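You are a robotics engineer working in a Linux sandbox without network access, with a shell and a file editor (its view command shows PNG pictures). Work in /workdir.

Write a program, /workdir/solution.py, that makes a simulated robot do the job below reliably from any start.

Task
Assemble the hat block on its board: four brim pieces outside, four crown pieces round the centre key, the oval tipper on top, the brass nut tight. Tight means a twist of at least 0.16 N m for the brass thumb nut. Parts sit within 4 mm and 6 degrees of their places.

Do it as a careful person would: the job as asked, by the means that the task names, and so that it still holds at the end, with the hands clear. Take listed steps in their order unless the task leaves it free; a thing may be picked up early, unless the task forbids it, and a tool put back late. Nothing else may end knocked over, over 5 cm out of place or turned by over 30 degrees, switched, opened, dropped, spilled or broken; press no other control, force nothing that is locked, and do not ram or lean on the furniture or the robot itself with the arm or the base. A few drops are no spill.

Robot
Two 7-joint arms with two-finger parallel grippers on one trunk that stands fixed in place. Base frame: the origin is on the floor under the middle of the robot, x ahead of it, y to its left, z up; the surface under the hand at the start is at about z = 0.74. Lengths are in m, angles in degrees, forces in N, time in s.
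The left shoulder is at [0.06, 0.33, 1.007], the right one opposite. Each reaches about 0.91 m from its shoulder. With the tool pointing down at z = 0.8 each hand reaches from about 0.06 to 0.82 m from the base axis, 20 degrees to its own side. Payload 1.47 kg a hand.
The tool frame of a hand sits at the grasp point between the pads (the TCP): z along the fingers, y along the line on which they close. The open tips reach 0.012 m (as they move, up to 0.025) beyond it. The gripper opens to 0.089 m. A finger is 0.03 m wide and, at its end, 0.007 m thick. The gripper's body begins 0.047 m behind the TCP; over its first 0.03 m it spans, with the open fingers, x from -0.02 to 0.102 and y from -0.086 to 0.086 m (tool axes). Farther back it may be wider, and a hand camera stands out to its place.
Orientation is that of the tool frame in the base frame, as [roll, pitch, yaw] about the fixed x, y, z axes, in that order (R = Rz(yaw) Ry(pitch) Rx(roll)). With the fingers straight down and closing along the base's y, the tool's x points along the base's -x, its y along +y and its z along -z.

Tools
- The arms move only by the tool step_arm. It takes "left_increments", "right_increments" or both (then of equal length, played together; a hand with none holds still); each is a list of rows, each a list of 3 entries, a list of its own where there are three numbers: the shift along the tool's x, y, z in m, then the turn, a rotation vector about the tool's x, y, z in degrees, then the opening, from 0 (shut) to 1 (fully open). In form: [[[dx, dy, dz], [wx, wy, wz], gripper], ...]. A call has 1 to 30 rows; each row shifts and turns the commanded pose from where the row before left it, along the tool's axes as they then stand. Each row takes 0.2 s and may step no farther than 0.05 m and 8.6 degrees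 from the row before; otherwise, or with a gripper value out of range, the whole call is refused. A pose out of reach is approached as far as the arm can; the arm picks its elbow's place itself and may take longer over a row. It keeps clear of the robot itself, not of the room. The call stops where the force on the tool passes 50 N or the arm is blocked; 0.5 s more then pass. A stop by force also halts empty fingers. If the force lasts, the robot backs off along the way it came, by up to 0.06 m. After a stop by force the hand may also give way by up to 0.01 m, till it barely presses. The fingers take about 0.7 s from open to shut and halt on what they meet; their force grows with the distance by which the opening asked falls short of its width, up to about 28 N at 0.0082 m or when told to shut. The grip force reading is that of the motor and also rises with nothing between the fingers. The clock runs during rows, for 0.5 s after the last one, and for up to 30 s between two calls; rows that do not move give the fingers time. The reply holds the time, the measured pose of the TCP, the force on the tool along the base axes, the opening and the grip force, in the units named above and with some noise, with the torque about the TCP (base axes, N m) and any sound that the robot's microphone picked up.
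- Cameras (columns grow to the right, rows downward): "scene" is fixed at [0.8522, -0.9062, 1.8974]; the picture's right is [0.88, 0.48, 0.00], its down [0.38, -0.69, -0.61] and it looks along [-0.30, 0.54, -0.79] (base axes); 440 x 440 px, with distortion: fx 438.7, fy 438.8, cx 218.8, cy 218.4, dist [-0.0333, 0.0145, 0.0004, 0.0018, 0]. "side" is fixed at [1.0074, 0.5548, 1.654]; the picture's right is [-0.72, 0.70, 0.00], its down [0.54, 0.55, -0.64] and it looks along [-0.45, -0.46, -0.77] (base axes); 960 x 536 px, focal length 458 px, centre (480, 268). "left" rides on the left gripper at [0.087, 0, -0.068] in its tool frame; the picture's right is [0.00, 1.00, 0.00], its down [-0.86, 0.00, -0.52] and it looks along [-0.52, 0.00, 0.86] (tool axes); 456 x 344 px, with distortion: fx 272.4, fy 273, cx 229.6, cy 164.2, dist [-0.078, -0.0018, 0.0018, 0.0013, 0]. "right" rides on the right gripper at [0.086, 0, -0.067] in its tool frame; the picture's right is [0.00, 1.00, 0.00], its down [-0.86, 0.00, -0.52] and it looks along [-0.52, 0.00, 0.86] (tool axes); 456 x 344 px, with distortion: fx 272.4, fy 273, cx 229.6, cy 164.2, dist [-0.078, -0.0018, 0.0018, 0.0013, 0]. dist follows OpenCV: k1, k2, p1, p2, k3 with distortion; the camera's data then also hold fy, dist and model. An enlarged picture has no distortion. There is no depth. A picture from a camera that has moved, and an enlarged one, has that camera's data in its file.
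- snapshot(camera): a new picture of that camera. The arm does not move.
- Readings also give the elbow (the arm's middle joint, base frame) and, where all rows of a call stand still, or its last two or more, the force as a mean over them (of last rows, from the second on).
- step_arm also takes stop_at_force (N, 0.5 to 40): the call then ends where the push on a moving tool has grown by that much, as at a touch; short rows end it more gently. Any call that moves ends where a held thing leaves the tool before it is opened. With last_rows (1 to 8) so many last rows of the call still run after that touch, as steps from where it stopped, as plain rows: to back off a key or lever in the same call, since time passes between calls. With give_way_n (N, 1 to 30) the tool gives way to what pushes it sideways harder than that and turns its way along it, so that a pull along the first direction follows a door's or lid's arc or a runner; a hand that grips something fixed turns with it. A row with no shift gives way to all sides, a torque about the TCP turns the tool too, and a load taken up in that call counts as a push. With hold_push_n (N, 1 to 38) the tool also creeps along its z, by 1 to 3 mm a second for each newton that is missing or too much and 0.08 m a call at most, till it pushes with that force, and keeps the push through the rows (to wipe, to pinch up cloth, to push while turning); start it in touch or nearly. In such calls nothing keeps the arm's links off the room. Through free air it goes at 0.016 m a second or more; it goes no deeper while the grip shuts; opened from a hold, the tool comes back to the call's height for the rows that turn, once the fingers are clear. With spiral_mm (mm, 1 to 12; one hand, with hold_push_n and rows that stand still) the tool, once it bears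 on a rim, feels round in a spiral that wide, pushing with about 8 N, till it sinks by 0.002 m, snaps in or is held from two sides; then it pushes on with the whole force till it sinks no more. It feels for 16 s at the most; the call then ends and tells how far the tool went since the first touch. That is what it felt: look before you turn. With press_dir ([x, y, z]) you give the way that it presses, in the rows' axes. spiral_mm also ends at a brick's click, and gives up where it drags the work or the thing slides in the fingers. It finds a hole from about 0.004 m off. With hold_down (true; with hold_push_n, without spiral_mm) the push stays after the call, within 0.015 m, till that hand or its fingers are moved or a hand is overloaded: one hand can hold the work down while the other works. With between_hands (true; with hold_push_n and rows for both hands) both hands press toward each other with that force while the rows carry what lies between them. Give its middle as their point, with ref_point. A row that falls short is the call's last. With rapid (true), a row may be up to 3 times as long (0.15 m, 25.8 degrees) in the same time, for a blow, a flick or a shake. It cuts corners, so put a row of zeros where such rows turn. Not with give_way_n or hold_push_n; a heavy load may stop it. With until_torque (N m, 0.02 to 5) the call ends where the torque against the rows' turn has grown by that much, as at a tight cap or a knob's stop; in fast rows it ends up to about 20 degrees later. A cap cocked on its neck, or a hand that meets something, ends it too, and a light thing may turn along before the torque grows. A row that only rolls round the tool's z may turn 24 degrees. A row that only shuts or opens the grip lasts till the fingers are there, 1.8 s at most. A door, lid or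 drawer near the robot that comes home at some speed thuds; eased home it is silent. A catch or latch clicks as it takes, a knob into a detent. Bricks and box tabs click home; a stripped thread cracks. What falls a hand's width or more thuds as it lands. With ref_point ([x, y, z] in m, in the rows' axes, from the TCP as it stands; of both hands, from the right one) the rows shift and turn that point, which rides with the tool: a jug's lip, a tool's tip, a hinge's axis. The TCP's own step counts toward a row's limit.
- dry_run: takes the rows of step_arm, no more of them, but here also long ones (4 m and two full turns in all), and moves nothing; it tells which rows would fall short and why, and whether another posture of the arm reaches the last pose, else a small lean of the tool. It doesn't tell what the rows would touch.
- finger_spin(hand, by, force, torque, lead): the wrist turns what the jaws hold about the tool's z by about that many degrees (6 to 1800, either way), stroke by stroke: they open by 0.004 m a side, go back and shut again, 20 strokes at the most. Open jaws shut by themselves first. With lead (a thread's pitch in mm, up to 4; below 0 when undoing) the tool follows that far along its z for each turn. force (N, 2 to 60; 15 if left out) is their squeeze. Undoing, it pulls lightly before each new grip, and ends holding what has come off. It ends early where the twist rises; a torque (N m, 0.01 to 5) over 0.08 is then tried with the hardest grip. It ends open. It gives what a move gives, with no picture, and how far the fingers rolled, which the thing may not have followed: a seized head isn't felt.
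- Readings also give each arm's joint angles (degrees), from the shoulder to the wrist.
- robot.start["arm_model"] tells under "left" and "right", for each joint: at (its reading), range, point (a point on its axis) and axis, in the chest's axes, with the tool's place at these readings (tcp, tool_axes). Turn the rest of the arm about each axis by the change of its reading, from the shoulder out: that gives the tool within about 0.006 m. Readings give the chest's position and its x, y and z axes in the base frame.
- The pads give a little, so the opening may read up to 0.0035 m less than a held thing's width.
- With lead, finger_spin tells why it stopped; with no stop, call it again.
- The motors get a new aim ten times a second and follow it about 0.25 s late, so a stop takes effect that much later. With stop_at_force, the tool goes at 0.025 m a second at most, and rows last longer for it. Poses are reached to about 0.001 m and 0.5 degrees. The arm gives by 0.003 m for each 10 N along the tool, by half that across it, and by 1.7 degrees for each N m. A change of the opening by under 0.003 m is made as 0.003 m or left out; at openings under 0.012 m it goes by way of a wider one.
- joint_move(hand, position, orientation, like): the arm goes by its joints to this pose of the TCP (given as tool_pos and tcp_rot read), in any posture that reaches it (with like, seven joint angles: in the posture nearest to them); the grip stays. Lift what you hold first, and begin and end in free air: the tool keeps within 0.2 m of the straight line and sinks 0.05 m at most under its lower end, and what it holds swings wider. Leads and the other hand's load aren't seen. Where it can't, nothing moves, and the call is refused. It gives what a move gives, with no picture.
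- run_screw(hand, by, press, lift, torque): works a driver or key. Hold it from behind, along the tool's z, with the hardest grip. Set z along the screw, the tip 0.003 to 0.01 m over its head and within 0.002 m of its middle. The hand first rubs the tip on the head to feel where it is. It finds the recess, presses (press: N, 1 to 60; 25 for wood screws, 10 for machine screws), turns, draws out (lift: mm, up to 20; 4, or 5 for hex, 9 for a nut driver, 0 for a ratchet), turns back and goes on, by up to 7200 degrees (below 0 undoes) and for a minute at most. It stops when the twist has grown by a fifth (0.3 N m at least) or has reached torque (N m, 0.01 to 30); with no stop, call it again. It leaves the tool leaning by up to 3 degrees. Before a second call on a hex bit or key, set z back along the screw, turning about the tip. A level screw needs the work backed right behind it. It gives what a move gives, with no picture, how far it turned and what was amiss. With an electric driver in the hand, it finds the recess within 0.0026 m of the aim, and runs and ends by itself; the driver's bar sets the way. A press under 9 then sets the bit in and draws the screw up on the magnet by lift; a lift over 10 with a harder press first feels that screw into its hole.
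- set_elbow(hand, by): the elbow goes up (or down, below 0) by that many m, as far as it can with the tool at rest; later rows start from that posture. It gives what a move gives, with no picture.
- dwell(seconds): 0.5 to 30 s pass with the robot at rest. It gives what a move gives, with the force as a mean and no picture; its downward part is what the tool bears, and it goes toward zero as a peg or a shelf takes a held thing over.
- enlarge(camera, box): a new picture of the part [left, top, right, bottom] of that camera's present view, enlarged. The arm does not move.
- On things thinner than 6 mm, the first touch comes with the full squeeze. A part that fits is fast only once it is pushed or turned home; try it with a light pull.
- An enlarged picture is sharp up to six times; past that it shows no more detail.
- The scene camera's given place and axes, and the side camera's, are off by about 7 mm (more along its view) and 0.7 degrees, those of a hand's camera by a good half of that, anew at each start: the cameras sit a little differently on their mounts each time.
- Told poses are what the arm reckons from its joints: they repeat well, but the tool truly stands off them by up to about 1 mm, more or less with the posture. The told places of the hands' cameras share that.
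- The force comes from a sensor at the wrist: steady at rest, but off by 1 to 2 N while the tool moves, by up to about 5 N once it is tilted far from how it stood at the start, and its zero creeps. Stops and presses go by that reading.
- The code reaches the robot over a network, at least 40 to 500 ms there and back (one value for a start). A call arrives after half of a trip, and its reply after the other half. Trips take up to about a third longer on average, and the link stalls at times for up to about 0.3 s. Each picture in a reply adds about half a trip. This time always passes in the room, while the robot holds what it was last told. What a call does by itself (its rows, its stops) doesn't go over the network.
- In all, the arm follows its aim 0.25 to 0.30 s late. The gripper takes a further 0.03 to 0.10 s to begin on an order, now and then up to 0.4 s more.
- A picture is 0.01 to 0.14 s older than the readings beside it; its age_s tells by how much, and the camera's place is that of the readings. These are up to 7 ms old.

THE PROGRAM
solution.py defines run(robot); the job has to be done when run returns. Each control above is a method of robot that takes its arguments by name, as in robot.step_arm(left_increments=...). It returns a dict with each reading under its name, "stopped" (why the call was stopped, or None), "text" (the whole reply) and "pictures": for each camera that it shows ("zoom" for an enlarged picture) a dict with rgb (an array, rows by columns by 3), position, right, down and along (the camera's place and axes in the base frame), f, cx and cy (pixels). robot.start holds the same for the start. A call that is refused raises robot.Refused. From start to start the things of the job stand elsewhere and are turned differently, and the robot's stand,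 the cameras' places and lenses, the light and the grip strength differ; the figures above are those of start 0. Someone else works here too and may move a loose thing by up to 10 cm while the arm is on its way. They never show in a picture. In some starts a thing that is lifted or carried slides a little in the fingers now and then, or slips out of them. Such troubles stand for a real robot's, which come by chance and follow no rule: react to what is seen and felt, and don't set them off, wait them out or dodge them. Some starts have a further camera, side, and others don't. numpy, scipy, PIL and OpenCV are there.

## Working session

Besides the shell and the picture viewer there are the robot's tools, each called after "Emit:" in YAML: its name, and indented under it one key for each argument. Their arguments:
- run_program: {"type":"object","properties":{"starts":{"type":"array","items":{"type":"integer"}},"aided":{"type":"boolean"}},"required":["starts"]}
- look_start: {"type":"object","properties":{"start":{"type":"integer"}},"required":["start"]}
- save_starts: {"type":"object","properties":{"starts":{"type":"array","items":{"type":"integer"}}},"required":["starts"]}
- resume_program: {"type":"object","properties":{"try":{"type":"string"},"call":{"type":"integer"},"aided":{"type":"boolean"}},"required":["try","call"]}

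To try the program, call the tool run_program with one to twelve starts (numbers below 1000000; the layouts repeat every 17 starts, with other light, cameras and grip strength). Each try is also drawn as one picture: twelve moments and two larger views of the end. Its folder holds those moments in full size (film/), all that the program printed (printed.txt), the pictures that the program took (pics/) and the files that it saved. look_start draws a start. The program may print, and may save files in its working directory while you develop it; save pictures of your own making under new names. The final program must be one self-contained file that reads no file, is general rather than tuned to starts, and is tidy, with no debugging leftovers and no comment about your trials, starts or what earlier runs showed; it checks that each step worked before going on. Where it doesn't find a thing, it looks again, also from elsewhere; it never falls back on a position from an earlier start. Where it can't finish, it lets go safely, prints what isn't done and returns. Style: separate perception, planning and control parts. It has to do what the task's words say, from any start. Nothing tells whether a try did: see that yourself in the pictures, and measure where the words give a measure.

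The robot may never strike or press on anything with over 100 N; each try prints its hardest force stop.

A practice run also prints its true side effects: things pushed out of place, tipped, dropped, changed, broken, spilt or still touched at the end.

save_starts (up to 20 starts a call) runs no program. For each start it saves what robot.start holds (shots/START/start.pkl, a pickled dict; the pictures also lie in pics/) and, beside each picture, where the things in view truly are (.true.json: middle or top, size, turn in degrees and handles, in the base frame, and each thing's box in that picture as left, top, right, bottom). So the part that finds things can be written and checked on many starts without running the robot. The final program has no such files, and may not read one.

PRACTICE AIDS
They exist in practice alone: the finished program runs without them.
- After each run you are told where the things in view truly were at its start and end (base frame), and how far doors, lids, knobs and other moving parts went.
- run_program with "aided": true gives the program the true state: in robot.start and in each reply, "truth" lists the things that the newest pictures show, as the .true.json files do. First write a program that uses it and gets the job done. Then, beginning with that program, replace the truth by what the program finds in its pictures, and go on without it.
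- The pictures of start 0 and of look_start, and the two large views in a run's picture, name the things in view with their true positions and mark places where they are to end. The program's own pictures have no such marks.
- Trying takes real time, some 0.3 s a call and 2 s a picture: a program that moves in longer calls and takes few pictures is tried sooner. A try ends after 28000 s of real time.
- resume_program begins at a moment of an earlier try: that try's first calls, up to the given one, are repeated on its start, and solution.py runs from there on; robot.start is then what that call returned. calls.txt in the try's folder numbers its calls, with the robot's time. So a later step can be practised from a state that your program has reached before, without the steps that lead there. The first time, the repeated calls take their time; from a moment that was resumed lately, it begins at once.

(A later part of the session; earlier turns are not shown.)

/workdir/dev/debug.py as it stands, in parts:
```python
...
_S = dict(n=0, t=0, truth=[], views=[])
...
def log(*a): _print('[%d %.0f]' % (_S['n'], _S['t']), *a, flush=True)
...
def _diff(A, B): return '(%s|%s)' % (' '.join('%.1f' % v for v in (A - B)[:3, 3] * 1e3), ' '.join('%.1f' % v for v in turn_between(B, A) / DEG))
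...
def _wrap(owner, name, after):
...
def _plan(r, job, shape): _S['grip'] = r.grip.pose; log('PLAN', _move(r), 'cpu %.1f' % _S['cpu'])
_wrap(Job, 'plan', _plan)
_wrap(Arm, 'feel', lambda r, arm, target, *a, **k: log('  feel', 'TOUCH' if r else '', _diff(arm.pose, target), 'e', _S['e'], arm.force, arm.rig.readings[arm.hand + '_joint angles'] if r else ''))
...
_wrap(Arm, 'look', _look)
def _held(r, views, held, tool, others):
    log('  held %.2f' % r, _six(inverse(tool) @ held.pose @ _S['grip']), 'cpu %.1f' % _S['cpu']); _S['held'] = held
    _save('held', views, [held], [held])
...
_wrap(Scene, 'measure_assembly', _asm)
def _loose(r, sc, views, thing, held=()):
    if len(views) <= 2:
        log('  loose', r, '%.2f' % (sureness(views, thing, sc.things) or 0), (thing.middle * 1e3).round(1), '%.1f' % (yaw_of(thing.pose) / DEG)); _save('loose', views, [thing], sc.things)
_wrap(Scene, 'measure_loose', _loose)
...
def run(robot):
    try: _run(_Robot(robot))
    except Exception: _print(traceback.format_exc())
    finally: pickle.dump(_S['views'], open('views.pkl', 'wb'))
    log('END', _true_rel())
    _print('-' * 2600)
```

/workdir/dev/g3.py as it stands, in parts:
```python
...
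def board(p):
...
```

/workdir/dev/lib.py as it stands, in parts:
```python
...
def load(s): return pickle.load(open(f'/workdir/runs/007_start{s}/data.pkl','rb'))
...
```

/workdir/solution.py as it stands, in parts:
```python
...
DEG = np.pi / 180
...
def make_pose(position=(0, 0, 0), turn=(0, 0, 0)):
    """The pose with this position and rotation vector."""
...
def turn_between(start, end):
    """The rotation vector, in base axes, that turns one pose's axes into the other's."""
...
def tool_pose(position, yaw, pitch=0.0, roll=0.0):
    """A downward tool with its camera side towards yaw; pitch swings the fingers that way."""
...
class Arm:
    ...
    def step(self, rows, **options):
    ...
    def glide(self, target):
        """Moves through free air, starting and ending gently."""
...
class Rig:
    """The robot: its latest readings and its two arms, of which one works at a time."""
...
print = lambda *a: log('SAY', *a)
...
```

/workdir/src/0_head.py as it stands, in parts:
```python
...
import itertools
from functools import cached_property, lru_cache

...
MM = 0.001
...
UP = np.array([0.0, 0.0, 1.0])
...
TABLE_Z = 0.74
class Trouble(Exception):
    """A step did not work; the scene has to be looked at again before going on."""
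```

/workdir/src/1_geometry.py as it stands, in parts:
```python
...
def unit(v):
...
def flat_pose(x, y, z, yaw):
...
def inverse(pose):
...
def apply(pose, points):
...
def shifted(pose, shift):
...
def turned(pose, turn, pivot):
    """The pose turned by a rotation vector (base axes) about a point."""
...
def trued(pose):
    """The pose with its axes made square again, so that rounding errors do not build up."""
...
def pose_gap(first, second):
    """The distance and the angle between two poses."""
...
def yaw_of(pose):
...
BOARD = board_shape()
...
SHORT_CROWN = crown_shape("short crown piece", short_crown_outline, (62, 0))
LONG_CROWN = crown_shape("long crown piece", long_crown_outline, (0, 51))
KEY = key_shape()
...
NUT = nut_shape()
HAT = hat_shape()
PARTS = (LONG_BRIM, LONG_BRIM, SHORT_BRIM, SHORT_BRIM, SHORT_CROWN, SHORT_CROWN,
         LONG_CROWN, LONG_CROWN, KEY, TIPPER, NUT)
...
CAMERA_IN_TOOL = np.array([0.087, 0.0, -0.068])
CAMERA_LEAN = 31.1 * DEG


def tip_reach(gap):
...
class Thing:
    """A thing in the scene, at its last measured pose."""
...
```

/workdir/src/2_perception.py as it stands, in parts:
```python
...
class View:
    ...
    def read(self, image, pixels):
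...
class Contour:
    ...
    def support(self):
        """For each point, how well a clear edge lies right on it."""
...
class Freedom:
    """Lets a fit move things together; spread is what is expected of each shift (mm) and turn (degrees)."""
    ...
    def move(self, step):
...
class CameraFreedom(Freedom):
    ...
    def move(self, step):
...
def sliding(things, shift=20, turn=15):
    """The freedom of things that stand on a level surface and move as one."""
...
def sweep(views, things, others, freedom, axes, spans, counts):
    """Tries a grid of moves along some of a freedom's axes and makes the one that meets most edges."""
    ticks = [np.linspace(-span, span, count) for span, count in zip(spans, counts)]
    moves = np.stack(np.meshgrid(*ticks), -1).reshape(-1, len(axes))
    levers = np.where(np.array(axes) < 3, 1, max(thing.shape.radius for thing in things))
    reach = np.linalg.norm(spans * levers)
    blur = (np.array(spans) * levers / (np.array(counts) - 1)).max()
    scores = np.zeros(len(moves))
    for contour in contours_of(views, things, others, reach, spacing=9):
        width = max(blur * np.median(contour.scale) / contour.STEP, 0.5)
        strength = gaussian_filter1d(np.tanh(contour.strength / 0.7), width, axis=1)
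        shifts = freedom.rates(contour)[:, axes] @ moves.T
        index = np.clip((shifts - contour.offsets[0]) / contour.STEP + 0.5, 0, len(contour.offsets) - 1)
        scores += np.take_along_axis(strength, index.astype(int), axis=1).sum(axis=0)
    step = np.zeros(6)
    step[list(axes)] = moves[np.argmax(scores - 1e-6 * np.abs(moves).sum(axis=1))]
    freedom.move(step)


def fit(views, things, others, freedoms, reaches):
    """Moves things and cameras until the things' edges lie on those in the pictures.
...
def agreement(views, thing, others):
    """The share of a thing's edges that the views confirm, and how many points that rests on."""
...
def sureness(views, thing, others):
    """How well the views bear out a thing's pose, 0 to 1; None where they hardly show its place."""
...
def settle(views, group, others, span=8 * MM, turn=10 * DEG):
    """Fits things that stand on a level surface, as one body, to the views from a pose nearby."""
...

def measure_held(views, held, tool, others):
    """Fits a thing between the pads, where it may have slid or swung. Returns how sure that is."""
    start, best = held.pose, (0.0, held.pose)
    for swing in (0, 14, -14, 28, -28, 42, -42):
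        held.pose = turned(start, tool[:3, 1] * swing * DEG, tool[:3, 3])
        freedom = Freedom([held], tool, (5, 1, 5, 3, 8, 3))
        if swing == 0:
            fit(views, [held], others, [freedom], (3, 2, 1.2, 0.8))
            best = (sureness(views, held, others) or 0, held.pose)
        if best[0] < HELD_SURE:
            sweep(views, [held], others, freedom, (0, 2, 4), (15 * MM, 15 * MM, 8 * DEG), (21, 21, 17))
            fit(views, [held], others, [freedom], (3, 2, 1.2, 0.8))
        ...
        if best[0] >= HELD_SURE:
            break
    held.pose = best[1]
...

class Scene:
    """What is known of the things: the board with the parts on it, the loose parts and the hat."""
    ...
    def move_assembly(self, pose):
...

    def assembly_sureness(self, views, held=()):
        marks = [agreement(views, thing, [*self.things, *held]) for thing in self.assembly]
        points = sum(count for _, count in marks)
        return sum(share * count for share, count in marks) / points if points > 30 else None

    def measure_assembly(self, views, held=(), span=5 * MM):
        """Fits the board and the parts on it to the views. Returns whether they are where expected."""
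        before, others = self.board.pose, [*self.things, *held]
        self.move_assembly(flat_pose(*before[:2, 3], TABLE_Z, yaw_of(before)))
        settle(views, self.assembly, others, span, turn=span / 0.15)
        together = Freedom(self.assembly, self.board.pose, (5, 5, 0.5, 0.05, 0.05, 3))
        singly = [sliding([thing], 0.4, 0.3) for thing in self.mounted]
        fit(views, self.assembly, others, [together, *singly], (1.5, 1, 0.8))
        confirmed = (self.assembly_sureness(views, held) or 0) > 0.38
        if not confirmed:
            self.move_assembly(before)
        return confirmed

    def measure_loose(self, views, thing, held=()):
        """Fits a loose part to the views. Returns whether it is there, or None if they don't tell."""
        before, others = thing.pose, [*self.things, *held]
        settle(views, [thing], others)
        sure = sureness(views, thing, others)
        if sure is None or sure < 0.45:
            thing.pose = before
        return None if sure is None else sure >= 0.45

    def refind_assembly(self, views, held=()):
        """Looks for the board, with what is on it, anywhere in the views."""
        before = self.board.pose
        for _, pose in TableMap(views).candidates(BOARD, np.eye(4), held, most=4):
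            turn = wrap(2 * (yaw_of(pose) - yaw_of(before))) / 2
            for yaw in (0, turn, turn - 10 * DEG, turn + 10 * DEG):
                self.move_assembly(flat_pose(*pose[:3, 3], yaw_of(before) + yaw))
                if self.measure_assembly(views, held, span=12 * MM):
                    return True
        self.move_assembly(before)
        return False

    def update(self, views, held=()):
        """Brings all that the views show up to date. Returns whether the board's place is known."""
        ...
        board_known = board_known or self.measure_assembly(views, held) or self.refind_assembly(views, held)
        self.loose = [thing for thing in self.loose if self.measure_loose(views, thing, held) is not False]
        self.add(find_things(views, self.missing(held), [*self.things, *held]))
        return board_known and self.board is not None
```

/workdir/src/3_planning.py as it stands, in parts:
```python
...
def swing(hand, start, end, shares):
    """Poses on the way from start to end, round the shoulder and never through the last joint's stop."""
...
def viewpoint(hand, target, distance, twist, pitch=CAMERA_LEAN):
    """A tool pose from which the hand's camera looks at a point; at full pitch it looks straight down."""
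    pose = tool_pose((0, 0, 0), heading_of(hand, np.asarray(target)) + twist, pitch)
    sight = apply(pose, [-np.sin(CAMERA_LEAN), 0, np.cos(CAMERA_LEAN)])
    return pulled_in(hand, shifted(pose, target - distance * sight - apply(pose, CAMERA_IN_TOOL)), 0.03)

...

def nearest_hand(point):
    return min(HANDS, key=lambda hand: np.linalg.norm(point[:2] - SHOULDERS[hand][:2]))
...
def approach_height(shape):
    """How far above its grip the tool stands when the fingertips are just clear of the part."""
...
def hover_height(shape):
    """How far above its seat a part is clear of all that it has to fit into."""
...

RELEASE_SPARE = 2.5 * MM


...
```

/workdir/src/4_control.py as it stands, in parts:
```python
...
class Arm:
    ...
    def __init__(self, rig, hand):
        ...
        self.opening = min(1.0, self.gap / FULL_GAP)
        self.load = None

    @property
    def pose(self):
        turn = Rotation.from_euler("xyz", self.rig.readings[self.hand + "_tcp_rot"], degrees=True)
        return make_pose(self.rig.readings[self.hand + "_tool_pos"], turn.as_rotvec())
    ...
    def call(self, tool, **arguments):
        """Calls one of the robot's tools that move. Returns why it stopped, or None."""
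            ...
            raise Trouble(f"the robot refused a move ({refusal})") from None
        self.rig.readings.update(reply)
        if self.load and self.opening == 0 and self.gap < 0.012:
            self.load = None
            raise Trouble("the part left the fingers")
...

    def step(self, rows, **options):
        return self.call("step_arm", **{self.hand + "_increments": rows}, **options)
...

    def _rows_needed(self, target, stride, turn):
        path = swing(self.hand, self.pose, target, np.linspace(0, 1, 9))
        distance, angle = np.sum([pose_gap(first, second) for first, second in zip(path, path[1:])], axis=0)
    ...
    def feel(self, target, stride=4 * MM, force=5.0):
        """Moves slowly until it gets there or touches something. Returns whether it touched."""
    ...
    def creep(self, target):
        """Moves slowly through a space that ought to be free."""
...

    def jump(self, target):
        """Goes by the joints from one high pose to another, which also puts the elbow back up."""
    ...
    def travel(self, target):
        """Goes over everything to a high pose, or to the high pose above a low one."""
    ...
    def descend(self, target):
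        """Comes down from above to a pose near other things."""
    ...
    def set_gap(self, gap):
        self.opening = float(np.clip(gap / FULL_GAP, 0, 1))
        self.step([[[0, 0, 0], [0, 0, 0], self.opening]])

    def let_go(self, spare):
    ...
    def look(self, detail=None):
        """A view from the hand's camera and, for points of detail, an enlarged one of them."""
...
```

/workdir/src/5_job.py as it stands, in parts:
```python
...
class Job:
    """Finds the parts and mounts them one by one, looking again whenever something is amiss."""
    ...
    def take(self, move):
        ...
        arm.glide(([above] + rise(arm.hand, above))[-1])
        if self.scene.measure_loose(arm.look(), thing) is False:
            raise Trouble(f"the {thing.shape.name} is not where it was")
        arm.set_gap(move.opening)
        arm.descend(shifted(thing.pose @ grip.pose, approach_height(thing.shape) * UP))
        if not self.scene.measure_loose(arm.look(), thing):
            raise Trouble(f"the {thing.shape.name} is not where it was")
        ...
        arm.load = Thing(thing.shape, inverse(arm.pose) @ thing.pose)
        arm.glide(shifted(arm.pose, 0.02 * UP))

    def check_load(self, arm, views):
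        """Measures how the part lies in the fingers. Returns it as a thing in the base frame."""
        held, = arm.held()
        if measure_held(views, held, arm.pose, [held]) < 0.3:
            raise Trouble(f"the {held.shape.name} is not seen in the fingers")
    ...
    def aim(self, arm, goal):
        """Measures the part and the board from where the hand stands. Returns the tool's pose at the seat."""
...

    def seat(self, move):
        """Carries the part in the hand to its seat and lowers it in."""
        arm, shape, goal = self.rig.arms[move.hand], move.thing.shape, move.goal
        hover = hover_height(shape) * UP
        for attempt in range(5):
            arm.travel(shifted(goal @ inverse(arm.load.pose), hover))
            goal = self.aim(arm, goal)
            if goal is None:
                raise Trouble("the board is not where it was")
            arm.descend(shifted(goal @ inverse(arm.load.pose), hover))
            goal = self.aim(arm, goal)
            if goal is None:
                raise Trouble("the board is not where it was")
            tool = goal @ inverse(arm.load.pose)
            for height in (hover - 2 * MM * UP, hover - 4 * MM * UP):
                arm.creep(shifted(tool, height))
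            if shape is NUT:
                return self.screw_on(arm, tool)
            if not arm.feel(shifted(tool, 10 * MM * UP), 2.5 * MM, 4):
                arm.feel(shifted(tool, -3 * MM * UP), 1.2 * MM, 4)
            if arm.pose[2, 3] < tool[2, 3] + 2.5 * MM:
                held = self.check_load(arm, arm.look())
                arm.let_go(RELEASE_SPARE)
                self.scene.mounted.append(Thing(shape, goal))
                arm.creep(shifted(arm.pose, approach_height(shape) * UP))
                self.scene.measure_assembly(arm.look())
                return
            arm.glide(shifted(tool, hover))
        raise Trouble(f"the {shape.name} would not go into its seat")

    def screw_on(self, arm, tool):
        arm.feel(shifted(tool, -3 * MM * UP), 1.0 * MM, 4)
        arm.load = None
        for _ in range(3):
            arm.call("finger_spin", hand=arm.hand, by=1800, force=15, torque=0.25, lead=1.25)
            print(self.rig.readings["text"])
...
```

Emit:
run_program:
  starts: [1]
  aided: true

```text
start 1: the program ran to its end; ended at 183 s after 106 calls; force stops 0; side effects: none; picture: runs/010_start1/film.png
truly, at the start (base frame, m): block board middle [0.537, 0.072, 0.817], turned -87.0 degrees; long brim piece middle [0.38, 0.411, 0.751], turned -87.0 degrees; long brim piece middle [0.53, 0.398, 0.751], turned -84.0 degrees; short brim piece middle [0.69, 0.338, 0.751], turned -116.0 degrees; short brim piece middle [0.72, 0.555, 0.751], turned 172.0 degrees; short crown piece middle [0.456, -0.488, 0.79], turned 149.0 degrees; short crown piece middle [0.54, -0.208, 0.79], turned -86.0 degrees; long crown piece middle [0.687, -0.191, 0.79], turned 7.0 degrees; long crown piece middle [0.696, -0.292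, 0.79], turned -174.0 degrees; centre key block middle [0.62, -0.445, 0.798], turned 161.0 degrees; oval tipper middle [0.399, -0.225, 0.75], turned -91.0 degrees; brass thumb nut middle [0.47, -0.293, 0.75], turned 175.0 degrees
truly, at the end (base frame, m): block board middle [0.537, 0.072, 0.817], turned -87.0 degrees; long brim piece middle [0.352, 0.334, 0.751], turned -87.0 degrees; long brim piece middle [0.53, 0.398, 0.751], turned -84.0 degrees; short brim piece middle [0.69, 0.338, 0.751], turned -116.0 degrees; short brim piece middle [0.72, 0.555, 0.751], turned 172.0 degrees; short crown piece middle [0.456, -0.488, 0.79], turned 149.0 degrees; short crown piece middle [0.54, -0.208, 0.79], turned -86.0 degrees; long crown piece middle [0.687, -0.191, 0.79], turned 7.0 degrees; long crown piece middle [0.696, -0.292, 0.79], turned -174.0 degrees; centre key block middle [0.62, -0.445, 0.798], turned 161.0 degrees; oval tipper middle [0.399, -0.225, 0.75], turned -91.0 degrees; brass thumb nut middle [0.47, -0.293, 0.75], turned 175.0 degrees
---------------------------------------------------------------------------------------------------------------------------------------------------------------------------------------------------------------------------------------------------------------------------------------------------------------------------------------------------------------------------------------------------------------------------------------------------------------------------------------------------------------------------------------------------------------------------------------------------------------------------------------------------------------------------------------------------------------------------------------------------------------------------------------------------------------------------------------------------------------------------------------------------------------------------------------------------------------------------------------------------------------------------------------------------------------------------------------------------------------------------------------------------------------------------------------------------------------------------------------------------------------------------------------------------------------------------------------------------------------------------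------------------------------------------------------------------------------------------------------------------------------------------------------------------------------------------------------------------------------------------------------------------------------------------------------------------------------------------------------------------------------------------------------------------------------------------------------------------------------------------------------------------------------------------------------------------------------------------------------------------------------------------------------------------------------------------------------------------------------------------------------------------------------------------------------------------------------------------------------------------------------------------------------------------------------------------------------------------------------------------------------------------------------------------------------------------------------------------------------------------------------------------------------------------------------------------------------------------------
```

```bash
cd /workdir; cut -c1-260 runs/010_start1/printed.txt | head -60; ls runs/010_start1 | head -30
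```

```text
[44 71] UPDATE True 14 missing [] cpu 8.9
[44 71] CAL (4.1 0.8 2.6|-0.3 0.2 0.0) (2.6 -1.2 10.3|-0.2 -0.0 -0.2)
[44 71] PLAN long brim piece left at [0.383 0.41 ] c0.0 p0 r0 g(0,11) o73 seat[0.44 0.06] cpu 0.3
[48 93]   gap 89.0 -> 88.8 e (-0.2 -0.1 0.0|-0.2 0.1 -0.1) [-0.3  0.2  0.1]
[50 94]   loose True 0.95 [383.3 410.7 751.5] -87.0
[51 96]   gap 73.0 -> 72.9 e (-0.3 -0.3 -0.8|0.1 0.1 -0.1) [-0.1  0.1 -0.1]
[54 105]   feel  (0.2 0.5 -0.1|0.2 0.1 -0.1) e (0.6 -0.1 -0.4|-0.0 0.2 -0.3) [-0.2  0.   0.1] 
[55 105]   loose False 0.03 [383.3 410.7 751.5] -87.0
[55 105] SAY Trouble with the long brim piece: the long brim piece is not where it was.
[65 119]   asm True 0.56 [537.8  75.1 740.1] 96.71  cpu 0.1
[65 119] UPDATE True 3 missing [] cpu 0.2
[65 119] PLAN long brim piece left at [0.383 0.411] c0.0 p0 r0 g(0,11) o73 seat[0.44 0.06] cpu 0.1
[68 123]   gap 89.0 -> 88.8 e (-0.5 0.3 -0.2|0.0 -0.1 0.1) [-0.3 -0.1  0.1]
[70 124]   loose False 0.04 [383.3 410.7 751.5] -87.0
[71 126]   gap 73.0 -> 72.9 e (-0.2 0.4 0.3|0.0 -0.2 0.2) [-0.2 -0.1  0. ]
[74 135]   feel  (-0.2 0.9 1.2|-0.1 -0.0 0.0) e (-0.9 -0.4 0.4|-0.2 -0.0 0.3) [-0.3  0.2 -0.2] 
[75 135]   loose False 0.03 [383.3 410.7 751.5] -87.0
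[75 135] SAY Trouble with the long brim piece: the long brim piece is not where it was.
[85 149]   asm True 0.56 [537.5  75.3 740.4] 95.39  cpu 0.1
[85 149] UPDATE True 3 missing [] cpu 0.2
[85 149] PLAN long brim piece left at [0.383 0.411] c0.0 p0 r0 g(0,11) o73 seat[0.44 0.07] cpu 0.1
[88 154]   gap 89.0 -> 88.8 e (0.4 -0.1 -0.1|-0.0 0.1 0.0) [-0.4 -0.2 -0.5]
[90 155]   loose False 0.05 [383.3 410.7 751.5] -87.0
[91 157]   gap 73.0 -> 72.9 e (-0.0 -0.3 0.3|-0.0 0.2 0.1) [-0.2  0.  -0.2]
[94 166]   feel  (-0.3 0.4 0.8|-0.0 0.2 -0.1) e (-0.0 0.4 0.1|0.1 0.2 -0.1) [-0.5  0.1  0. ] 
[95 166]   loose False 0.03 [383.3 410.7 751.5] -87.0
[95 166] SAY Trouble with the long brim piece: the long brim piece is not where it was.
[105 180]   asm True 0.56 [538.2  74.5 740.1] 99.05  cpu 0.1
[105 180] UPDATE True 3 missing [] cpu 0.2
[106 183] END TRUE board [0.537, 0.072] -87.0 
--------------------------------------------------------------------------------------------------------------------------------------------------------------------------------------------------------------------------------------------------------------------
calls.txt
film
film.png
o050_loose.jpg
o055_loose.jpg
o070_loose.jpg
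o075_loose.jpg
o090_loose.jpg
o095_loose.jpg
pics
printed.txt
solution.py
views.pkl
```

```bash
cd /workdir; export OMP_NUM_THREADS=1 OPENBLAS_NUM_THREADS=1; cat > dev/exp1.py <<'E'

def run(robot):
    rig=Rig(robot); arm=rig.arms['left']
    arm.glide(tool_pose((0.5,0.15,1.0),0))
    C=[tool_pose((0.5,0.15,1.0),0)]
    out=[]
    def go(tag,rows,**k):
        arm.step([[list(r),[0,0,0],1.0] for r in rows],**k)
        for r in rows: C[0]=C[0]@make_pose(r)
        M=arm.pose
        out.append('%s t%.1f e %s | %s F %s T %s'%(tag,rig.readings['time'],np.round((M-C[0])[:3,3]*1e3,1),np.round(turn_between(C[0],M)/DEG,2),arm.force,rig.readings['left_ft_torque']))
    Z=(0,0,0)
    for i in range(4): go('still',[Z])
    for i in range(3): go('still5',[Z]*5)
    for i in range(6): go('x.3',[(0.0003,0,0)])
    for i in range(6): go('z2',[(0,0,0.002)])
    for i in range(6): go('z2s',[(0,0,0.002)],stop_at_force=4)
    for i in range(6): go('z-5x1',[(0,0,-0.001)]*5)
    for i in range(6): go('z5x1+0',[(0,0,0.001)]*5+[Z]*4)
    for i in range(6): go('z.5x6',[(0,0,0.0005)]*6,stop_at_force=4)
    for i in range(4): go('z-20',[(0,0,-0.004)]*5,stop_at_force=4)
    for i in range(6): go('y1',[(0,0.001,0)])
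    print('\n'.join(out)); print(rig.readings['text']); print('-'*2600)
E
cat src/*.py dev/exp1.py > solution.py
```

```text
(no output)
```

Emit:
run_program:
  starts: [1]
  aided: true

```text
start 1: the program ran to its end; ended at 84 s after 55 calls; force stops 0; side effects: none; picture: runs/011_start1/film.png
truly, at the start (base frame, m): block board middle [0.537, 0.072, 0.817], turned -87.0 degrees; long brim piece middle [0.38, 0.411, 0.751], turned -87.0 degrees; long brim piece middle [0.53, 0.398, 0.751], turned -84.0 degrees; short brim piece middle [0.69, 0.338, 0.751], turned -116.0 degrees; short brim piece middle [0.72, 0.555, 0.751], turned 172.0 degrees; short crown piece middle [0.456, -0.488, 0.79], turned 149.0 degrees; short crown piece middle [0.54, -0.208, 0.79], turned -86.0 degrees; long crown piece middle [0.687, -0.191, 0.79], turned 7.0 degrees; long crown piece middle [0.696, -0.292, 0.79], turned -174.0 degrees; centre key block middle [0.62, -0.445, 0.798], turned 161.0 degrees; oval tipper middle [0.399, -0.225, 0.75], turned -91.0 degrees; brass thumb nut middle [0.47, -0.293, 0.75], turned 175.0 degrees
truly, at the end (base frame, m): block board middle [0.537, 0.072, 0.817], turned -87.0 degrees; long brim piece middle [0.38, 0.411, 0.751], turned -87.0 degrees; long brim piece middle [0.53, 0.398, 0.751], turned -84.0 degrees; short brim piece middle [0.69, 0.338, 0.751], turned -116.0 degrees; short brim piece middle [0.72, 0.555, 0.751], turned 172.0 degrees; short crown piece middle [0.456, -0.488, 0.79], turned 149.0 degrees; short crown piece middle [0.54, -0.208, 0.79], turned -86.0 degrees; long crown piece middle [0.687, -0.191, 0.79], turned 7.0 degrees; long crown piece middle [0.696, -0.292, 0.79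], turned -174.0 degrees; centre key block middle [0.62, -0.445, 0.798], turned 161.0 degrees; oval tipper middle [0.399, -0.225, 0.75], turned -91.0 degrees; brass thumb nut middle [0.47, -0.293, 0.75], turned 175.0 degrees; blocked hat middle [0.86, 0.1, 0.792], turned -90.0 degrees
--------------------------------------------------------------------------------------------------------------------------------------------------------------------------------------------------------------------------------------------------------------------------------------------------------------------------------------------------------------------------------------------------------------------------------------------------------------------------------------------------------------------------------------------------------------------------------------------------------------------------------------------------------------------------------------------------------------------------------------------------------------------------------------------------------------------------------------------------------------------------------------------------------------------------------------------------------------------------------------------------------------------------------------------------------------------------------------------------------------------------------------------------------------------------------------------------------------------------------------------------------------------------------------------------------------------------------------------------------------------------------------------------------------------------------------------------------------------------------------------------------------------------------------------------------------------------------------------------------------------------------------------------------------------------------------------------------------------------------------------------------------------------------------------------------------------------------------------------------------------------------------------------------------------------------------------------------------------------------------------------------------------------------------------------------------------------------------------------------------------------------------------------------------------------------------------------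-------------------------------------------------------------------------------------------------------------------------------------------------------------------------------------------------------------------------------------------------------------------------------------------------------------------------------------------------------------------------------------------------
```

```bash
cd /workdir; grep -v '^-----' runs/011_start1/printed.txt | cut -c1-200
```

```text
still t9.7 e [-0.1 -0.2 -0.1] | [ 0.  -0.1  0. ] F [-0.4  0.1  0.2] T [-0.02, -0.06, 0.0]
still t10.6 e [-0.1 -0.2 -0.1] | [ 0.  -0.1  0. ] F [-0.6  0.2  0.3] T [-0.03, -0.09, 0.0]
still t11.6 e [-0.1 -0.2 -0.1] | [ 0.  -0.1  0. ] F [-0.6  0.2  0.2] T [-0.04, -0.09, 0.01]
still t12.5 e [-0.1 -0.2 -0.1] | [ 0.  -0.1  0. ] F [-0.5  0.2  0.2] T [-0.02, -0.08, 0.0]
still5 t14.2 e [-0.1 -0.2 -0.1] | [ 0.  -0.1  0. ] F [-0.5  0.3  0.3] T [-0.05, -0.08, 0.0]
still5 t15.9 e [-0.1 -0.2 -0.1] | [ 0.  -0.1  0. ] F [-0.7  0.2  0.1] T [-0.04, -0.1, 0.0]
still5 t17.6 e [-0.1 -0.2 -0.1] | [ 0.  -0.1  0. ] F [-0.5  0.   0.2] T [0.01, -0.08, 0.01]
x.3 t18.6 e [-0.4 -0.2 -0.1] | [ 0.  -0.1  0. ] F [-0.6  0.   0.2] T [0.01, -0.1, 0.0]
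x.3 t19.5 e [ 0.4  0.2 -0.1] | [ 0.  -0.1  0. ] F [-0.8  0.2  0. ] T [-0.03, -0.12, 0.0]
x.3 t20.4 e [0.1 0.1 0. ] | [ 0.  -0.1  0. ] F [-0.6  0.1  0. ] T [-0.01, -0.09, 0.01]
x.3 t21.3 e [-0.2  0.1  0. ] | [ 0.  -0.1  0. ] F [-0.8  0.   0. ] T [0.0, -0.11, 0.0]
x.3 t22.2 e [ 0.4  0.5 -0.1] | [ 0.1 -0.1  0. ] F [-0.7  0.   0. ] T [0.01, -0.11, 0.0]
x.3 t23.2 e [0.  0.4 0. ] | [ 0.  -0.1  0. ] F [-0.7 -0.2  0. ] T [0.03, -0.11, 0.01]
z2 t24.1 e [ 0.3  0.3 -0.3] | [ 0.  -0.1  0. ] F [-0.6 -0.4  0. ] T [0.05, -0.09, 0.01]
z2 t25.0 e [ 0.1  0.2 -0.2] | [ 0.1 -0.1  0. ] F [-0.4  0.1  0. ] T [-0.01, -0.06, 0.01]
z2 t26.0 e [ 0.3  0.4 -0.7] | [ 0.1 -0.1  0. ] F [-0.2  0.   0. ] T [0.0, -0.03, 0.01]
z2 t26.9 e [0.3 0.1 0.3] | [ 0.  -0.1  0. ] F [-0.4  0.  -0.1] T [0.0, -0.07, 0.01]
z2 t27.8 e [0.3 0.4 0.3] | [ 0.1 -0.1  0. ] F [-0.3 -0.2  0. ] T [0.03, -0.05, 0.02]
z2 t28.7 e [0.1 0.1 0.2] | [ 0.  -0.1  0. ] F [-0.2  0.1  0.3] T [-0.02, -0.04, 0.01]
z2s t29.6 e [0.1 0.4 0.2] | [ 0.1 -0.1  0. ] F [-0.3 -0.1  0.3] T [0.02, -0.04, 0.01]
z2s t30.5 e [0.3 0.4 0.2] | [ 0.1 -0.1  0. ] F [-0.4 -0.3  0. ] T [0.04, -0.06, 0.01]
z2s t31.4 e [0.2 0.3 0.1] | [ 0.  -0.1  0. ] F [-0.4 -0.2  0. ] T [0.02, -0.06, 0.0]
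z2s t32.4 e [0.1 0.2 0.1] | [ 0.  -0.1  0. ] F [-0.3 -0.2  0.1] T [0.03, -0.06, 0.02]
z2s t33.3 e [0.1 0.3 0. ] | [ 0.  -0.1  0. ] F [-0.2  0.1  0.1] T [-0.03, -0.03, 0.01]
z2s t34.2 e [ 0.2  0.4 -0.3] | [ 0.1 -0.1  0. ] F [-0.5  0.   0. ] T [-0.01, -0.07, 0.02]
z-5x1 t35.9 e [ 0.2 -0.4  0. ] | [ 0.  -0.1  0. ] F [-0.3 -0.3 -0.2] T [0.04, -0.05, 0.0]
z-5x1 t37.7 e [-0.2  0.   0.4] | [ 0.  -0.1  0. ] F [-0.3 -0.2 -0.2] T [0.02, -0.04, 0.0]
z-5x1 t39.4 e [ 0.  -0.3 -0.2] | [ 0.  -0.1  0. ] F [-0.1  0.   0. ] T [-0.01, -0.02, 0.0]
z-5x1 t41.1 e [-0.2 -0.2  0.4] | [ 0.  -0.1  0. ] F [-0.6  0.1 -0.1] T [-0.02, -0.1, 0.0]
z-5x1 t42.9 e [-0.1 -0.1 -0.4] | [ 0.  -0.1  0. ] F [-0.4 -0.1 -0.3] T [0.03, -0.07, 0.0]
z-5x1 t44.6 e [0.1 0.2 0.1] | [ 0.  -0.2  0. ] F [-0.4  0.  -0.3] T [0.0, -0.06, 0.0]
z5x1+0 t47.1 e [0.1 0.1 0.1] | [ 0.  -0.1  0. ] F [-0.7  0.  -0.1] T [0.0, -0.11, 0.0]
z5x1+0 t49.6 e [ 0.2  0.3 -0.3] | [ 0.  -0.1  0. ] F [-0.6  0.   0. ] T [0.01, -0.08, 0.01]
z5x1+0 t52.2 e [0.3 0.  0.6] | [ 0.  -0.1  0. ] F [-0.5 -0.3  0. ] T [0.06, -0.08, 0.0]
z5x1+0 t55.0 e [ 0.1 -0.4 -0.4] | [ 0.  -0.1  0. ] F [ 0.  -0.3  0.3] T [0.04, -0.02, 0.01]
z5x1+0 t57.5 e [ 0.3 -0.4  0.6] | [ 0.  -0.1  0. ] F [-0.2 -0.1  0.1] T [0.01, -0.03, 0.01]
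z5x1+0 t60.0 e [0.  0.1 0.1] | [ 0.  -0.1  0. ] F [-0.4  0.1 -0.1] T [-0.01, -0.07, 0.0]
z.5x6 t61.9 e [ 0.   0.4 -0.3] | [ 0.1 -0.1  0. ] F [-0.2 -0.1  0.1] T [0.02, -0.03, 0.0]
z.5x6 t63.8 e [-0.1  0.3 -0.4] | [ 0.  -0.1  0. ] F [-0.1 -0.3 -0.3] T [0.04, 0.0, 0.01]
z.5x6 t65.7 e [ 0.   0.1 -0.5] | [ 0.1 -0.1  0. ] F [ 0.  -0.1  0. ] T [0.01, -0.01, 0.01]
z.5x6 t67.7 e [ 0.1  0.1 -0.5] | [ 0.1 -0.1  0. ] F [-0.1 -0.1  0. ] T [0.01, -0.02, 0.01]
z.5x6 t69.6 e [0.1 0.  0.4] | [ 0.  -0.1  0. ] F [ 0.  -0.2  0. ] T [0.03, 0.0, 0.0]
z.5x6 t71.6 e [0.  0.1 0.4] | [ 0.1 -0.1  0. ] F [-0.2 -0.3 -0.1] T [0.03, -0.04, 0.0]
z-20 t73.3 e [0.1 0.2 0.3] | [ 0.  -0.2  0. ] F [-0.1 -0.1 -0.6] T [0.02, -0.01, 0.0]
z-20 t75.0 e [0.3 0.1 0.5] | [ 0.  -0.2  0. ] F [-0.2  0.1 -0.1] T [-0.01, -0.03, 0.0]
z-20 t76.7 e [ 0.3  0.4 -0. ] | [ 0.  -0.2  0. ] F [-0.4  0.  -0.3] T [-0.01, -0.06, 0.01]
z-20 t78.5 e [-0.3  0.4 -0. ] | [ 0.  -0.1  0. ] F [-0.3 -0.2 -0.2] T [0.03, -0.04, 0.0]
y1 t79.4 e [ 0.   0.  -0.1] | [ 0.1 -0.1  0. ] F [-0.2  0.  -0.4] T [0.0, -0.03, 0.01]
y1 t80.3 e [ 0.   0.3 -0.1] | [ 0.1 -0.1  0. ] F [-0.2  0.  -0.1] T [-0.01, -0.03, 0.0]
y1 t81.3 e [0.4 0.1 0.1] | [ 0.1 -0.1  0. ] F [-0.5  0.1 -0.2] T [-0.02, -0.07, 0.01]
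y1 t82.2 e [-0.6  0.  -0.1] | [-0.  -0.1 -0.1] F [-0.3  0.2  0.2] T [-0.04, -0.04, 0.0]
y1 t83.1 e [-0.3  0.2 -0.2] | [ 0.  -0.1  0. ] F [-0.2  0.  -0.1] T [-0.01, -0.02, 0.0]
y1 t84.0 e [ 0.1 -0.1 -0. ] | [ 0.  -0.1  0. ] F [-0.2  0.1  0. ] T [-0.02, -0.03, 0.01]
time: 84.0
left_tool_pos: [0.5019, 0.1439, 1.038]
left_tcp_rot: [-180.0, -0.1, 0.0]
left_wrist_force: [-0.2, 0.1, 0.0]
left_ft_torque: [-0.02, -0.03, 0.01]
left_finger_gap: 0.0888
left_finger_force: 0.0
left_joint angles: [36.0, -0.1, -13.2, 105.3, -0.1, 74.6, 22.9]
left_elbow: [0.108, 0.31, 1.3]
right_tool_pos: [0.4039, -0.226, 1.0908]
right_tcp_rot: [179.9, 0.0, 180.0]
right_wrist_force: [-0.2, -0.3, 0.1]
right_ft_torque: [0.05, -0.01, 0.02]
right_finger_gap: 0.0888
right_finger_force: 0.1
right_joint angles: [78.9, -36.3, -43.8, 117.7, -24.2, 90.2, -138.8]
right_elbow: [0.0679, -0.4771, 1.265]
left joints allow a turn about the tool's z of: [190.0, -150.0]
chest position: [-0.0001, 0.0, 1.0069]
chest axes: [[1.0, 0.0, 0.0], [0.0, 1.0, 0.0], [0.0, 0.0, 1.0]]
```

```bash
cd /workdir; export OMP_NUM_THREADS=1 OPENBLAS_NUM_THREADS=1
python3 - <<'E'
p='src/2_perception.py'; s=open(p).read()
s=s.replace('''    step = np.zeros(6)
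    step[list(axes)] = moves[np.argmax(scores - 1e-6 * np.abs(moves).sum(axis=1))]
    freedom.move(step)
''','''    step = np.zeros(6)
    step[list(axes)] = moves[np.argmax((scores + 1) * (1 - 0.02 * ((moves / spans) ** 2).sum(axis=1)))]
    freedom.move(step)
    freedom.moved += step
''')
a=s.index('def measure_held('); b=s.index('class Scene:')
s=s[:a]+'''def support(views, things, others):
    """The share of the things' edges that the views confirm, or None where they show too few."""
    marks = [agreement(views, thing, others) for thing in things]
    points = sum(count for _, count in marks)
    return sum(share * count for share, count in marks) / points if points > 25 else None


def best_fit(views, things, others, trials, enough):
    """Runs fits from the things' present poses, the likeliest first; a later one must be clearly better."""
    starts = [thing.pose for thing in things]
    best, poses = 0.0, starts
    for trial in trials:
        for thing, pose in zip(things, starts):
            thing.pose = pose
        trial()
        share = support(views, things, others) or 0
        if share > best + 0.04:
            best, poses = share, [thing.pose for thing in things]
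        if best > enough:
            break
    for thing, pose in zip(things, poses):
        thing.pose = pose


REACHES = (3, 2, 1.2, 0.8)


def measure_held(views, held, tool):
    """Fits a thing between the pads, where it may have slid or swung. Returns how sure that is."""
    def unmoved():
        fit(views, [held], [], [Freedom([held], tool, (0.5, 1, 2, 2, 3, 3))], REACHES)

    def slid(swing):
        held.pose = turned(held.pose, tool[:3, 1] * swing * DEG, tool[:3, 3])
        freedom = Freedom([held], tool, (8, 1, 8, 3, 10, 4))
        sweep(views, [held], [], freedom, (0, 2, 4), (15 * MM, 15 * MM, 8 * DEG), (21, 21, 17))
        fit(views, [held], [], [freedom], REACHES)

    best_fit(views, [held], [], [unmoved, partial(slid, 0)], enough=0.92)
    if (sureness(views, held, []) or 0) < HELD_SURE:
        swings = [partial(slid, swing) for swing in (14, -14, 28, -28, 42, -42)]
        best_fit(views, [held], [], [unmoved, *swings], enough=HELD_SURE)
    return sureness(views, held, []) or 0


HELD_SURE = 0.6


'''+s[b:]
a=s.index('    def assembly_sureness('); b=s.index('    def refind_assembly(')
s=s[:a]+'''    def assembly_sureness(self, views, held=()):
        return support(views, self.assembly, [*self.things, *held])

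    def measure_assembly(self, views, held=(), span=5 * MM, turn=0.05, newest=None):
        """Fits the board and the parts on it to the views. Returns whether they are where expected."""
        others, before = [*self.things, *held], [thing.pose for thing in self.assembly]
        self.move_assembly(flat_pose(*self.board.pose[:2, 3], TABLE_Z, yaw_of(self.board.pose)))

        def refine(turn):
            together = Freedom(self.assembly, self.board.pose, (3, 3, 0.5, 0.05, 0.05, turn))
            singly = [sliding([thing], *((3, 2) if thing is newest else (0.2, 0.1))) for thing in self.mounted]
            fit(views, self.assembly, others, [together, *singly], REACHES if newest else REACHES[1:])

        def unturned():
            sweep(views, self.assembly, others, sliding(self.assembly), (0, 1), (span, span), (13, 13))
            refine(turn)

        def moved():
            settle(views, self.assembly, others, span, turn=span / 0.1)
            refine(3)

        best_fit(views, self.assembly, others, [unturned, moved], enough=0.7)
        if (self.assembly_sureness(views, held) or 0) > 0.38:
            return True
        for thing, pose in zip(self.assembly, before):
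            thing.pose = pose
        return False

    def measure_loose(self, views, thing, held=(), spread=2.0):
        """Fits a loose part to the views. Returns how sure its pose is, or None if they don't tell."""
        before, others = thing.pose, [*self.things, *held]
        unmoved = partial(fit, views, [thing], others, [sliding([thing], spread, spread)], REACHES)
        best_fit(views, [thing], others, [unmoved, partial(settle, views, [thing], others)], enough=0.92)
        sure = sureness(views, thing, others)
        if sure is None or sure < LOOSE_SURE:
            thing.pose = before
        return sure

'''+s[b:]
s=s.replace("HELD_SURE = 0.6\n","HELD_SURE, LOOSE_SURE = 0.6, 0.45\n")
s=s.replace('''        self.loose = [thing for thing in self.loose if self.measure_loose(views, thing, held) is not False]
''','''        marks = [self.measure_loose(views, thing, held) for thing in self.loose]
        self.loose = [thing for thing, sure in zip(self.loose, marks) if sure is None or sure >= 0.3]
''')
s=s.replace("if self.measure_assembly(views, held, span=12 * MM):","if self.measure_assembly(views, held, span=12 * MM, turn=3):")
open(p,'w').write(s)
p='src/0_head.py'; s=open(p).read()
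s=s.replace("from functools import cached_property, lru_cache","from functools import cached_property, lru_cache, partial")
open(p,'w').write(s)

p='src/4_control.py'; s=open(p).read()
s=s.replace('''        self.load = None

    @property
    def pose(self):''','''        self.load = None
        self.aim = self.pose

    @property
    def pose(self):''')
s=s.replace('''        self.rig.readings.update(reply)
        if self.load''','''        self.rig.readings.update(reply)
        self.aim = self.pose
        if self.load''')
a=s.index('    def step(self'); b=s.index('    def _rows_needed')
s=s[:a]+'''    def step(self, poses, **options):
        """Steps through poses. The arm's aim is kept track of, as it is steadier than the pose reached."""
        steps = [inverse(first) @ second for first, second in zip([self.aim, *poses], poses)]
        rows = [[step[:3, 3].tolist(), (turn_between(np.eye(4), step) / DEG).tolist(), self.opening] for step in steps]
        stopped = self.call("step_arm", **{self.hand + "_increments": rows}, **options)
        distance, angle = pose_gap(self.pose, poses[-1])
        if not stopped and distance < 1.5 * MM and angle < 0.8 * DEG:
            self.aim = trued(shifted(poses[-1], 0.3 * (self.pose - poses[-1])[:3, 3]))
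        return stopped

'''+s[b:]
s=s.replace("swing(self.hand, self.pose,","swing(self.hand, self.aim,")
s=s.replace("self.step(self.rows(swing(self.hand, self.aim, end, shares ** 2 * (3 - 2 * shares))))","self.step(swing(self.hand, self.aim, end, shares ** 2 * (3 - 2 * shares)))")
s=s.replace('''self.step(self.rows(swing(self.hand, self.aim, end, np.arange(1, count + 1) / count)),
                                stop_at_force=force)''','''self.step(swing(self.hand, self.aim, end, np.arange(1, count + 1) / count), stop_at_force=force)''')
s=s.replace("        self.step([[[0, 0, 0], [0, 0, 0], self.opening]])","        self.step([self.aim])")
s=s.replace('''    def jump(self, target):''','''    def square_up(self, target):
        """Turns the tool as exactly as it goes; a small error is shaken off by turning away and back."""
        for _ in range(4):
            miss = turn_between(self.pose, target)
            if np.linalg.norm(miss) < 0.22 * DEG:
                return
            away = turned(target, -unit(miss) * 0.8 * DEG, target[:3, 3])
            self.step([away, away, target], stop_at_force=5)

    def toward(self, goal):
        """The tool's aim, shifted without turning so that the middle of the load's underside is at a goal's."""
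        lever = self.pose[:3, :3] @ self.load.pose[:3, 3]
        return shifted(self.aim, goal[:3, 3] - lever - self.aim[:3, 3])

    def jump(self, target):''')
open(p,'w').write(s)

p='src/5_job.py'; s=open(p).read()
s=s.replace('''        if self.scene.measure_loose(arm.look(), thing) is False:
''','''        sure = self.scene.measure_loose(arm.look(), thing)
        if sure is not None and sure < LOOSE_SURE:
''')
s=s.replace("        if not self.scene.measure_loose(arm.look(), thing):","        if (self.scene.measure_loose(arm.look(), thing, spread=0.4) or 0) < LOOSE_SURE:")
s=s.replace("measure_held(views, held, arm.pose, [held])","measure_held(views, held, arm.pose)")
s=s.replace("arm.glide(shifted(arm.pose, 0.02 * UP))","arm.glide(shifted(arm.aim, 0.02 * UP))")
a=s.index('    def seat(self'); b=s.index('    def screw_on')
s=s[:a]+'''    def seat(self, move):
        """Carries the part in the hand to its seat and lowers it in."""
        arm, shape, goal = self.rig.arms[move.hand], move.thing.shape, move.goal
        for attempt in range(4):
            arm.travel(way_in(shape, goal)[0] @ inverse(arm.load.pose))
            goal = self.aim(arm, goal)
            if goal is None:
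                raise Trouble("the board is not where it was")
            arm.descend(way_in(shape, goal)[0] @ inverse(arm.load.pose))
            goal = self.aim(arm, goal)
            if goal is None:
                raise Trouble("the board is not where it was")
            hover, *way = way_in(shape, goal)
            arm.creep(shifted(hover, -2 * MM * UP) @ inverse(arm.load.pose))
            arm.square_up(shifted(hover, -2 * MM * UP) @ inverse(arm.load.pose))
            for pose in way:
                if arm.feel(arm.toward(pose), 1.5 * MM, 4):
                    break
            if shape is NUT:
                return self.screw_on(arm)
            held = self.check_load(arm, arm.look())
            if held.pose[2, 3] < goal[2, 3] + 2.5 * MM:
                arm.let_go(RELEASE_SPARE)
                self.scene.mounted.append(Thing(shape, flat_pose(*held.pose[:2, 3], goal[2, 3], yaw_of(held.pose))))
                arm.creep(shifted(arm.aim, approach_height(shape) * UP))
                self.inspect(arm)
                return
            arm.glide(arm.toward(hover))
        raise Trouble(f"the {shape.name} would not go into its seat")

    def inspect(self, arm):
        arm.travel(overview(arm.hand, self.scene))
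        self.scene.measure_assembly(arm.look(self.scene.mounted[-1].corners), turn=1, newest=self.scene.mounted[-1])

'''+s[b:]
s=s.replace('''    def screw_on(self, arm, tool):
        arm.feel(shifted(tool, -3 * MM * UP), 1.0 * MM, 4)
''','''    def screw_on(self, arm):
''')
open(p,'w').write(s)

p='src/3_planning.py'; s=open(p).read()
s=s.replace('''def nearest_hand(point):''','''def overview(hand, scene):
    """A viewpoint over the board that shows all of it."""
    target = scene.board.pose[:3, 3] + 0.025 * UP
    views = [viewpoint(hand, target, 0.36, twist * DEG, pitch * DEG) for pitch in (31, 22, 12) for twist in (0, 90, -90)]
    misses = [np.linalg.norm(np.cross(apply(inverse(view), target) - CAMERA_IN_TOOL, CAMERA_SIGHT)) for view in views]
    return views[np.argmin(np.maximum(misses, 0.02))]


def nearest_hand(point):''')
s=s.replace("    sight = apply(pose, [-np.sin(CAMERA_LEAN), 0, np.cos(CAMERA_LEAN)])\n","    sight = apply(pose, CAMERA_SIGHT)\n")
s=s.replace('''RELEASE_SPARE = 2.5 * MM
''','''def way_in(shape, seat):
    """Poses that lead a part from its hovering place to just below its seat.

    Crown pieces end against the lip, which leaves the most room for the key. The long ones come down
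    further out and close in on the short ones from the side.
    """
    hover = hover_height(shape) / MM
    way = {LONG_CROWN: ((2.4, hover), (2.4, 10), (0, 9), (0, 3.5), (0.5, 2.5), (0.5, -3)),
           SHORT_CROWN: ((-0.4, hover), (-0.4, 3.5), (0.9, 2.5), (0.9, -3)),
           KEY: ((0, hover), (0, hover - 14), (0, 106), (0, 92), (0, 8), (0, -3))}.get(shape, ((0, hover), (0, 10), (0, -3)))
    outward = unit(shape.seat * (1, 1, 0))
    return [seat @ make_pose((out * outward + height * UP) * MM) for out, height in way]


RELEASE_SPARE = 2.5 * MM
''')
open(p,'w').write(s)
p='src/1_geometry.py'; s=open(p).read()
s=s.replace("CAMERA_LEAN = 31.1 * DEG\n","CAMERA_LEAN = 31.1 * DEG\nCAMERA_SIGHT = np.array([-np.sin(CAMERA_LEAN), 0, np.cos(CAMERA_LEAN)])\n")
open(p,'w').write(s)

p='dev/debug.py'; s=open(p).read()
s=s.replace("def _held(r, views, held, tool, others):","def _held(r, views, held, tool):")
s=s.replace("def _loose(r, sc, views, thing, held=()):","def _loose(r, sc, views, thing, held=(), **k):")
s=s.replace("log('  loose', r, '%.2f' % (sureness(views, thing, sc.things) or 0),","log('  loose', r and '%.2f' % r,")
s=s.replace("_wrap(Job, 'plan', _plan)","""_SH = {s.name: s for s in (BOARD, HAT, *PARTS)}
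def _dump(job):
    sc = job.scene; pk = lambda L: [(t.shape.name, t.pose) for t in L]
    pickle.dump(dict(board=sc.board and sc.board.pose, mounted=pk(sc.mounted), loose=pk(sc.loose), by=pk(sc.bystanders), haunts=sc.haunts, cams={h: (a.camera.offset, a.camera.tint) for h, a in job.rig.arms.items()}), open('state%04d.pkl' % _S['n'], 'wb'))
def _restore(job):
    d = pickle.load(open(_RESUME, 'rb')); sc = job.scene; un = lambda L: [Thing(_SH[n], p) for n, p in L]
    sc.board = Thing(BOARD, d['board']); sc.mounted, sc.loose, sc.bystanders, sc.haunts = un(d['mounted']), un(d['loose']), un(d['by']), d['haunts']
    for h, a in job.rig.arms.items(): a.camera.offset, a.camera.tint = d['cams'][h]
    _S['n'] = int(_RESUME[-8:-4]); job.rounds = 1
_plan0 = Job.plan
def _plan1(job, *a): _dump(job); return _plan0(job, *a)
Job.plan = _plan1
if _RESUME: Job.get_bearings = _restore
_wrap(Job, 'plan', _plan)
_wrap(Arm, 'square_up', lambda r, arm, target: log('  square', _diff(arm.pose, target)))""")
open(p,'w').write(s)
E
cat > dev/build.sh <<'E'
#!/bin/sh
# build.sh [debug [state.pkl]]: concatenates src/ into solution.py
cd /workdir; cat src/*.py > solution.py
[ "$1" = debug ] && { echo "_RESUME = '$2'" >> solution.py; cat dev/debug.py >> solution.py; }
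python3 -c "import solution" && rm -rf __pycache__
E
sed -i "s/    _print('-' \* 2600)/    _print(' ' * 2600)/" dev/debug.py; dev/build.sh debug
```

```text
(no output)
```

Emit:
run_program:
  starts: [1]
  aided: true

```text
start 1: the program ran to its end; ended at 868 s after 507 calls; force stops 0; side effects: hat side1 is still touched; picture: runs/012_start1/film.png
truly, at the start (base frame, m): block board middle [0.537, 0.072, 0.817], turned -87.0 degrees; long brim piece middle [0.38, 0.411, 0.751], turned -87.0 degrees; long brim piece middle [0.53, 0.398, 0.751], turned -84.0 degrees; short brim piece middle [0.69, 0.338, 0.751], turned -116.0 degrees; short brim piece middle [0.72, 0.555, 0.751], turned 172.0 degrees; short crown piece middle [0.456, -0.488, 0.79], turned 149.0 degrees; short crown piece middle [0.54, -0.208, 0.79], turned -86.0 degrees; long crown piece middle [0.687, -0.191, 0.79], turned 7.0 degrees; long crown piece middle [0.696, -0.292, 0.79], turned -174.0 degrees; centre key block middle [0.62, -0.445, 0.798], turned 161.0 degrees; oval tipper middle [0.399, -0.225, 0.75], turned -91.0 degrees; brass thumb nut middle [0.47, -0.293, 0.75], turned 175.0 degrees
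truly, at the end (base frame, m): block board middle [0.537, 0.072, 0.817], turned -87.0 degrees; long brim piece middle [0.445, 0.065, 0.771], turned 95.0 degrees; long brim piece middle [0.63, 0.078, 0.771], turned -87.0 degrees; short brim piece middle [0.546, -0.048, 0.771], turned -86.0 degrees; short brim piece middle [0.53, 0.191, 0.771], turned 93.0 degrees; short crown piece middle [0.539, 0.008, 0.81], turned -87.0 degrees; short crown piece middle [0.534, 0.136, 0.81], turned 92.0 degrees; long crown piece middle [0.32, -0.237, 0.773], turned -12.0 degrees; long crown piece middle [0.597, 0.076, 0.901], turned -86.0 degrees; centre key block middle [0.62, -0.445, 0.798], turned 161.0 degrees; oval tipper middle [0.399, -0.23, 0.75], turned -91.0 degrees; brass thumb nut middle [0.47, -0.293, 0.75], turned 175.0 degrees; blocked hat middle [0.86, 0.1, 0.792], turned -90.0 degrees
```

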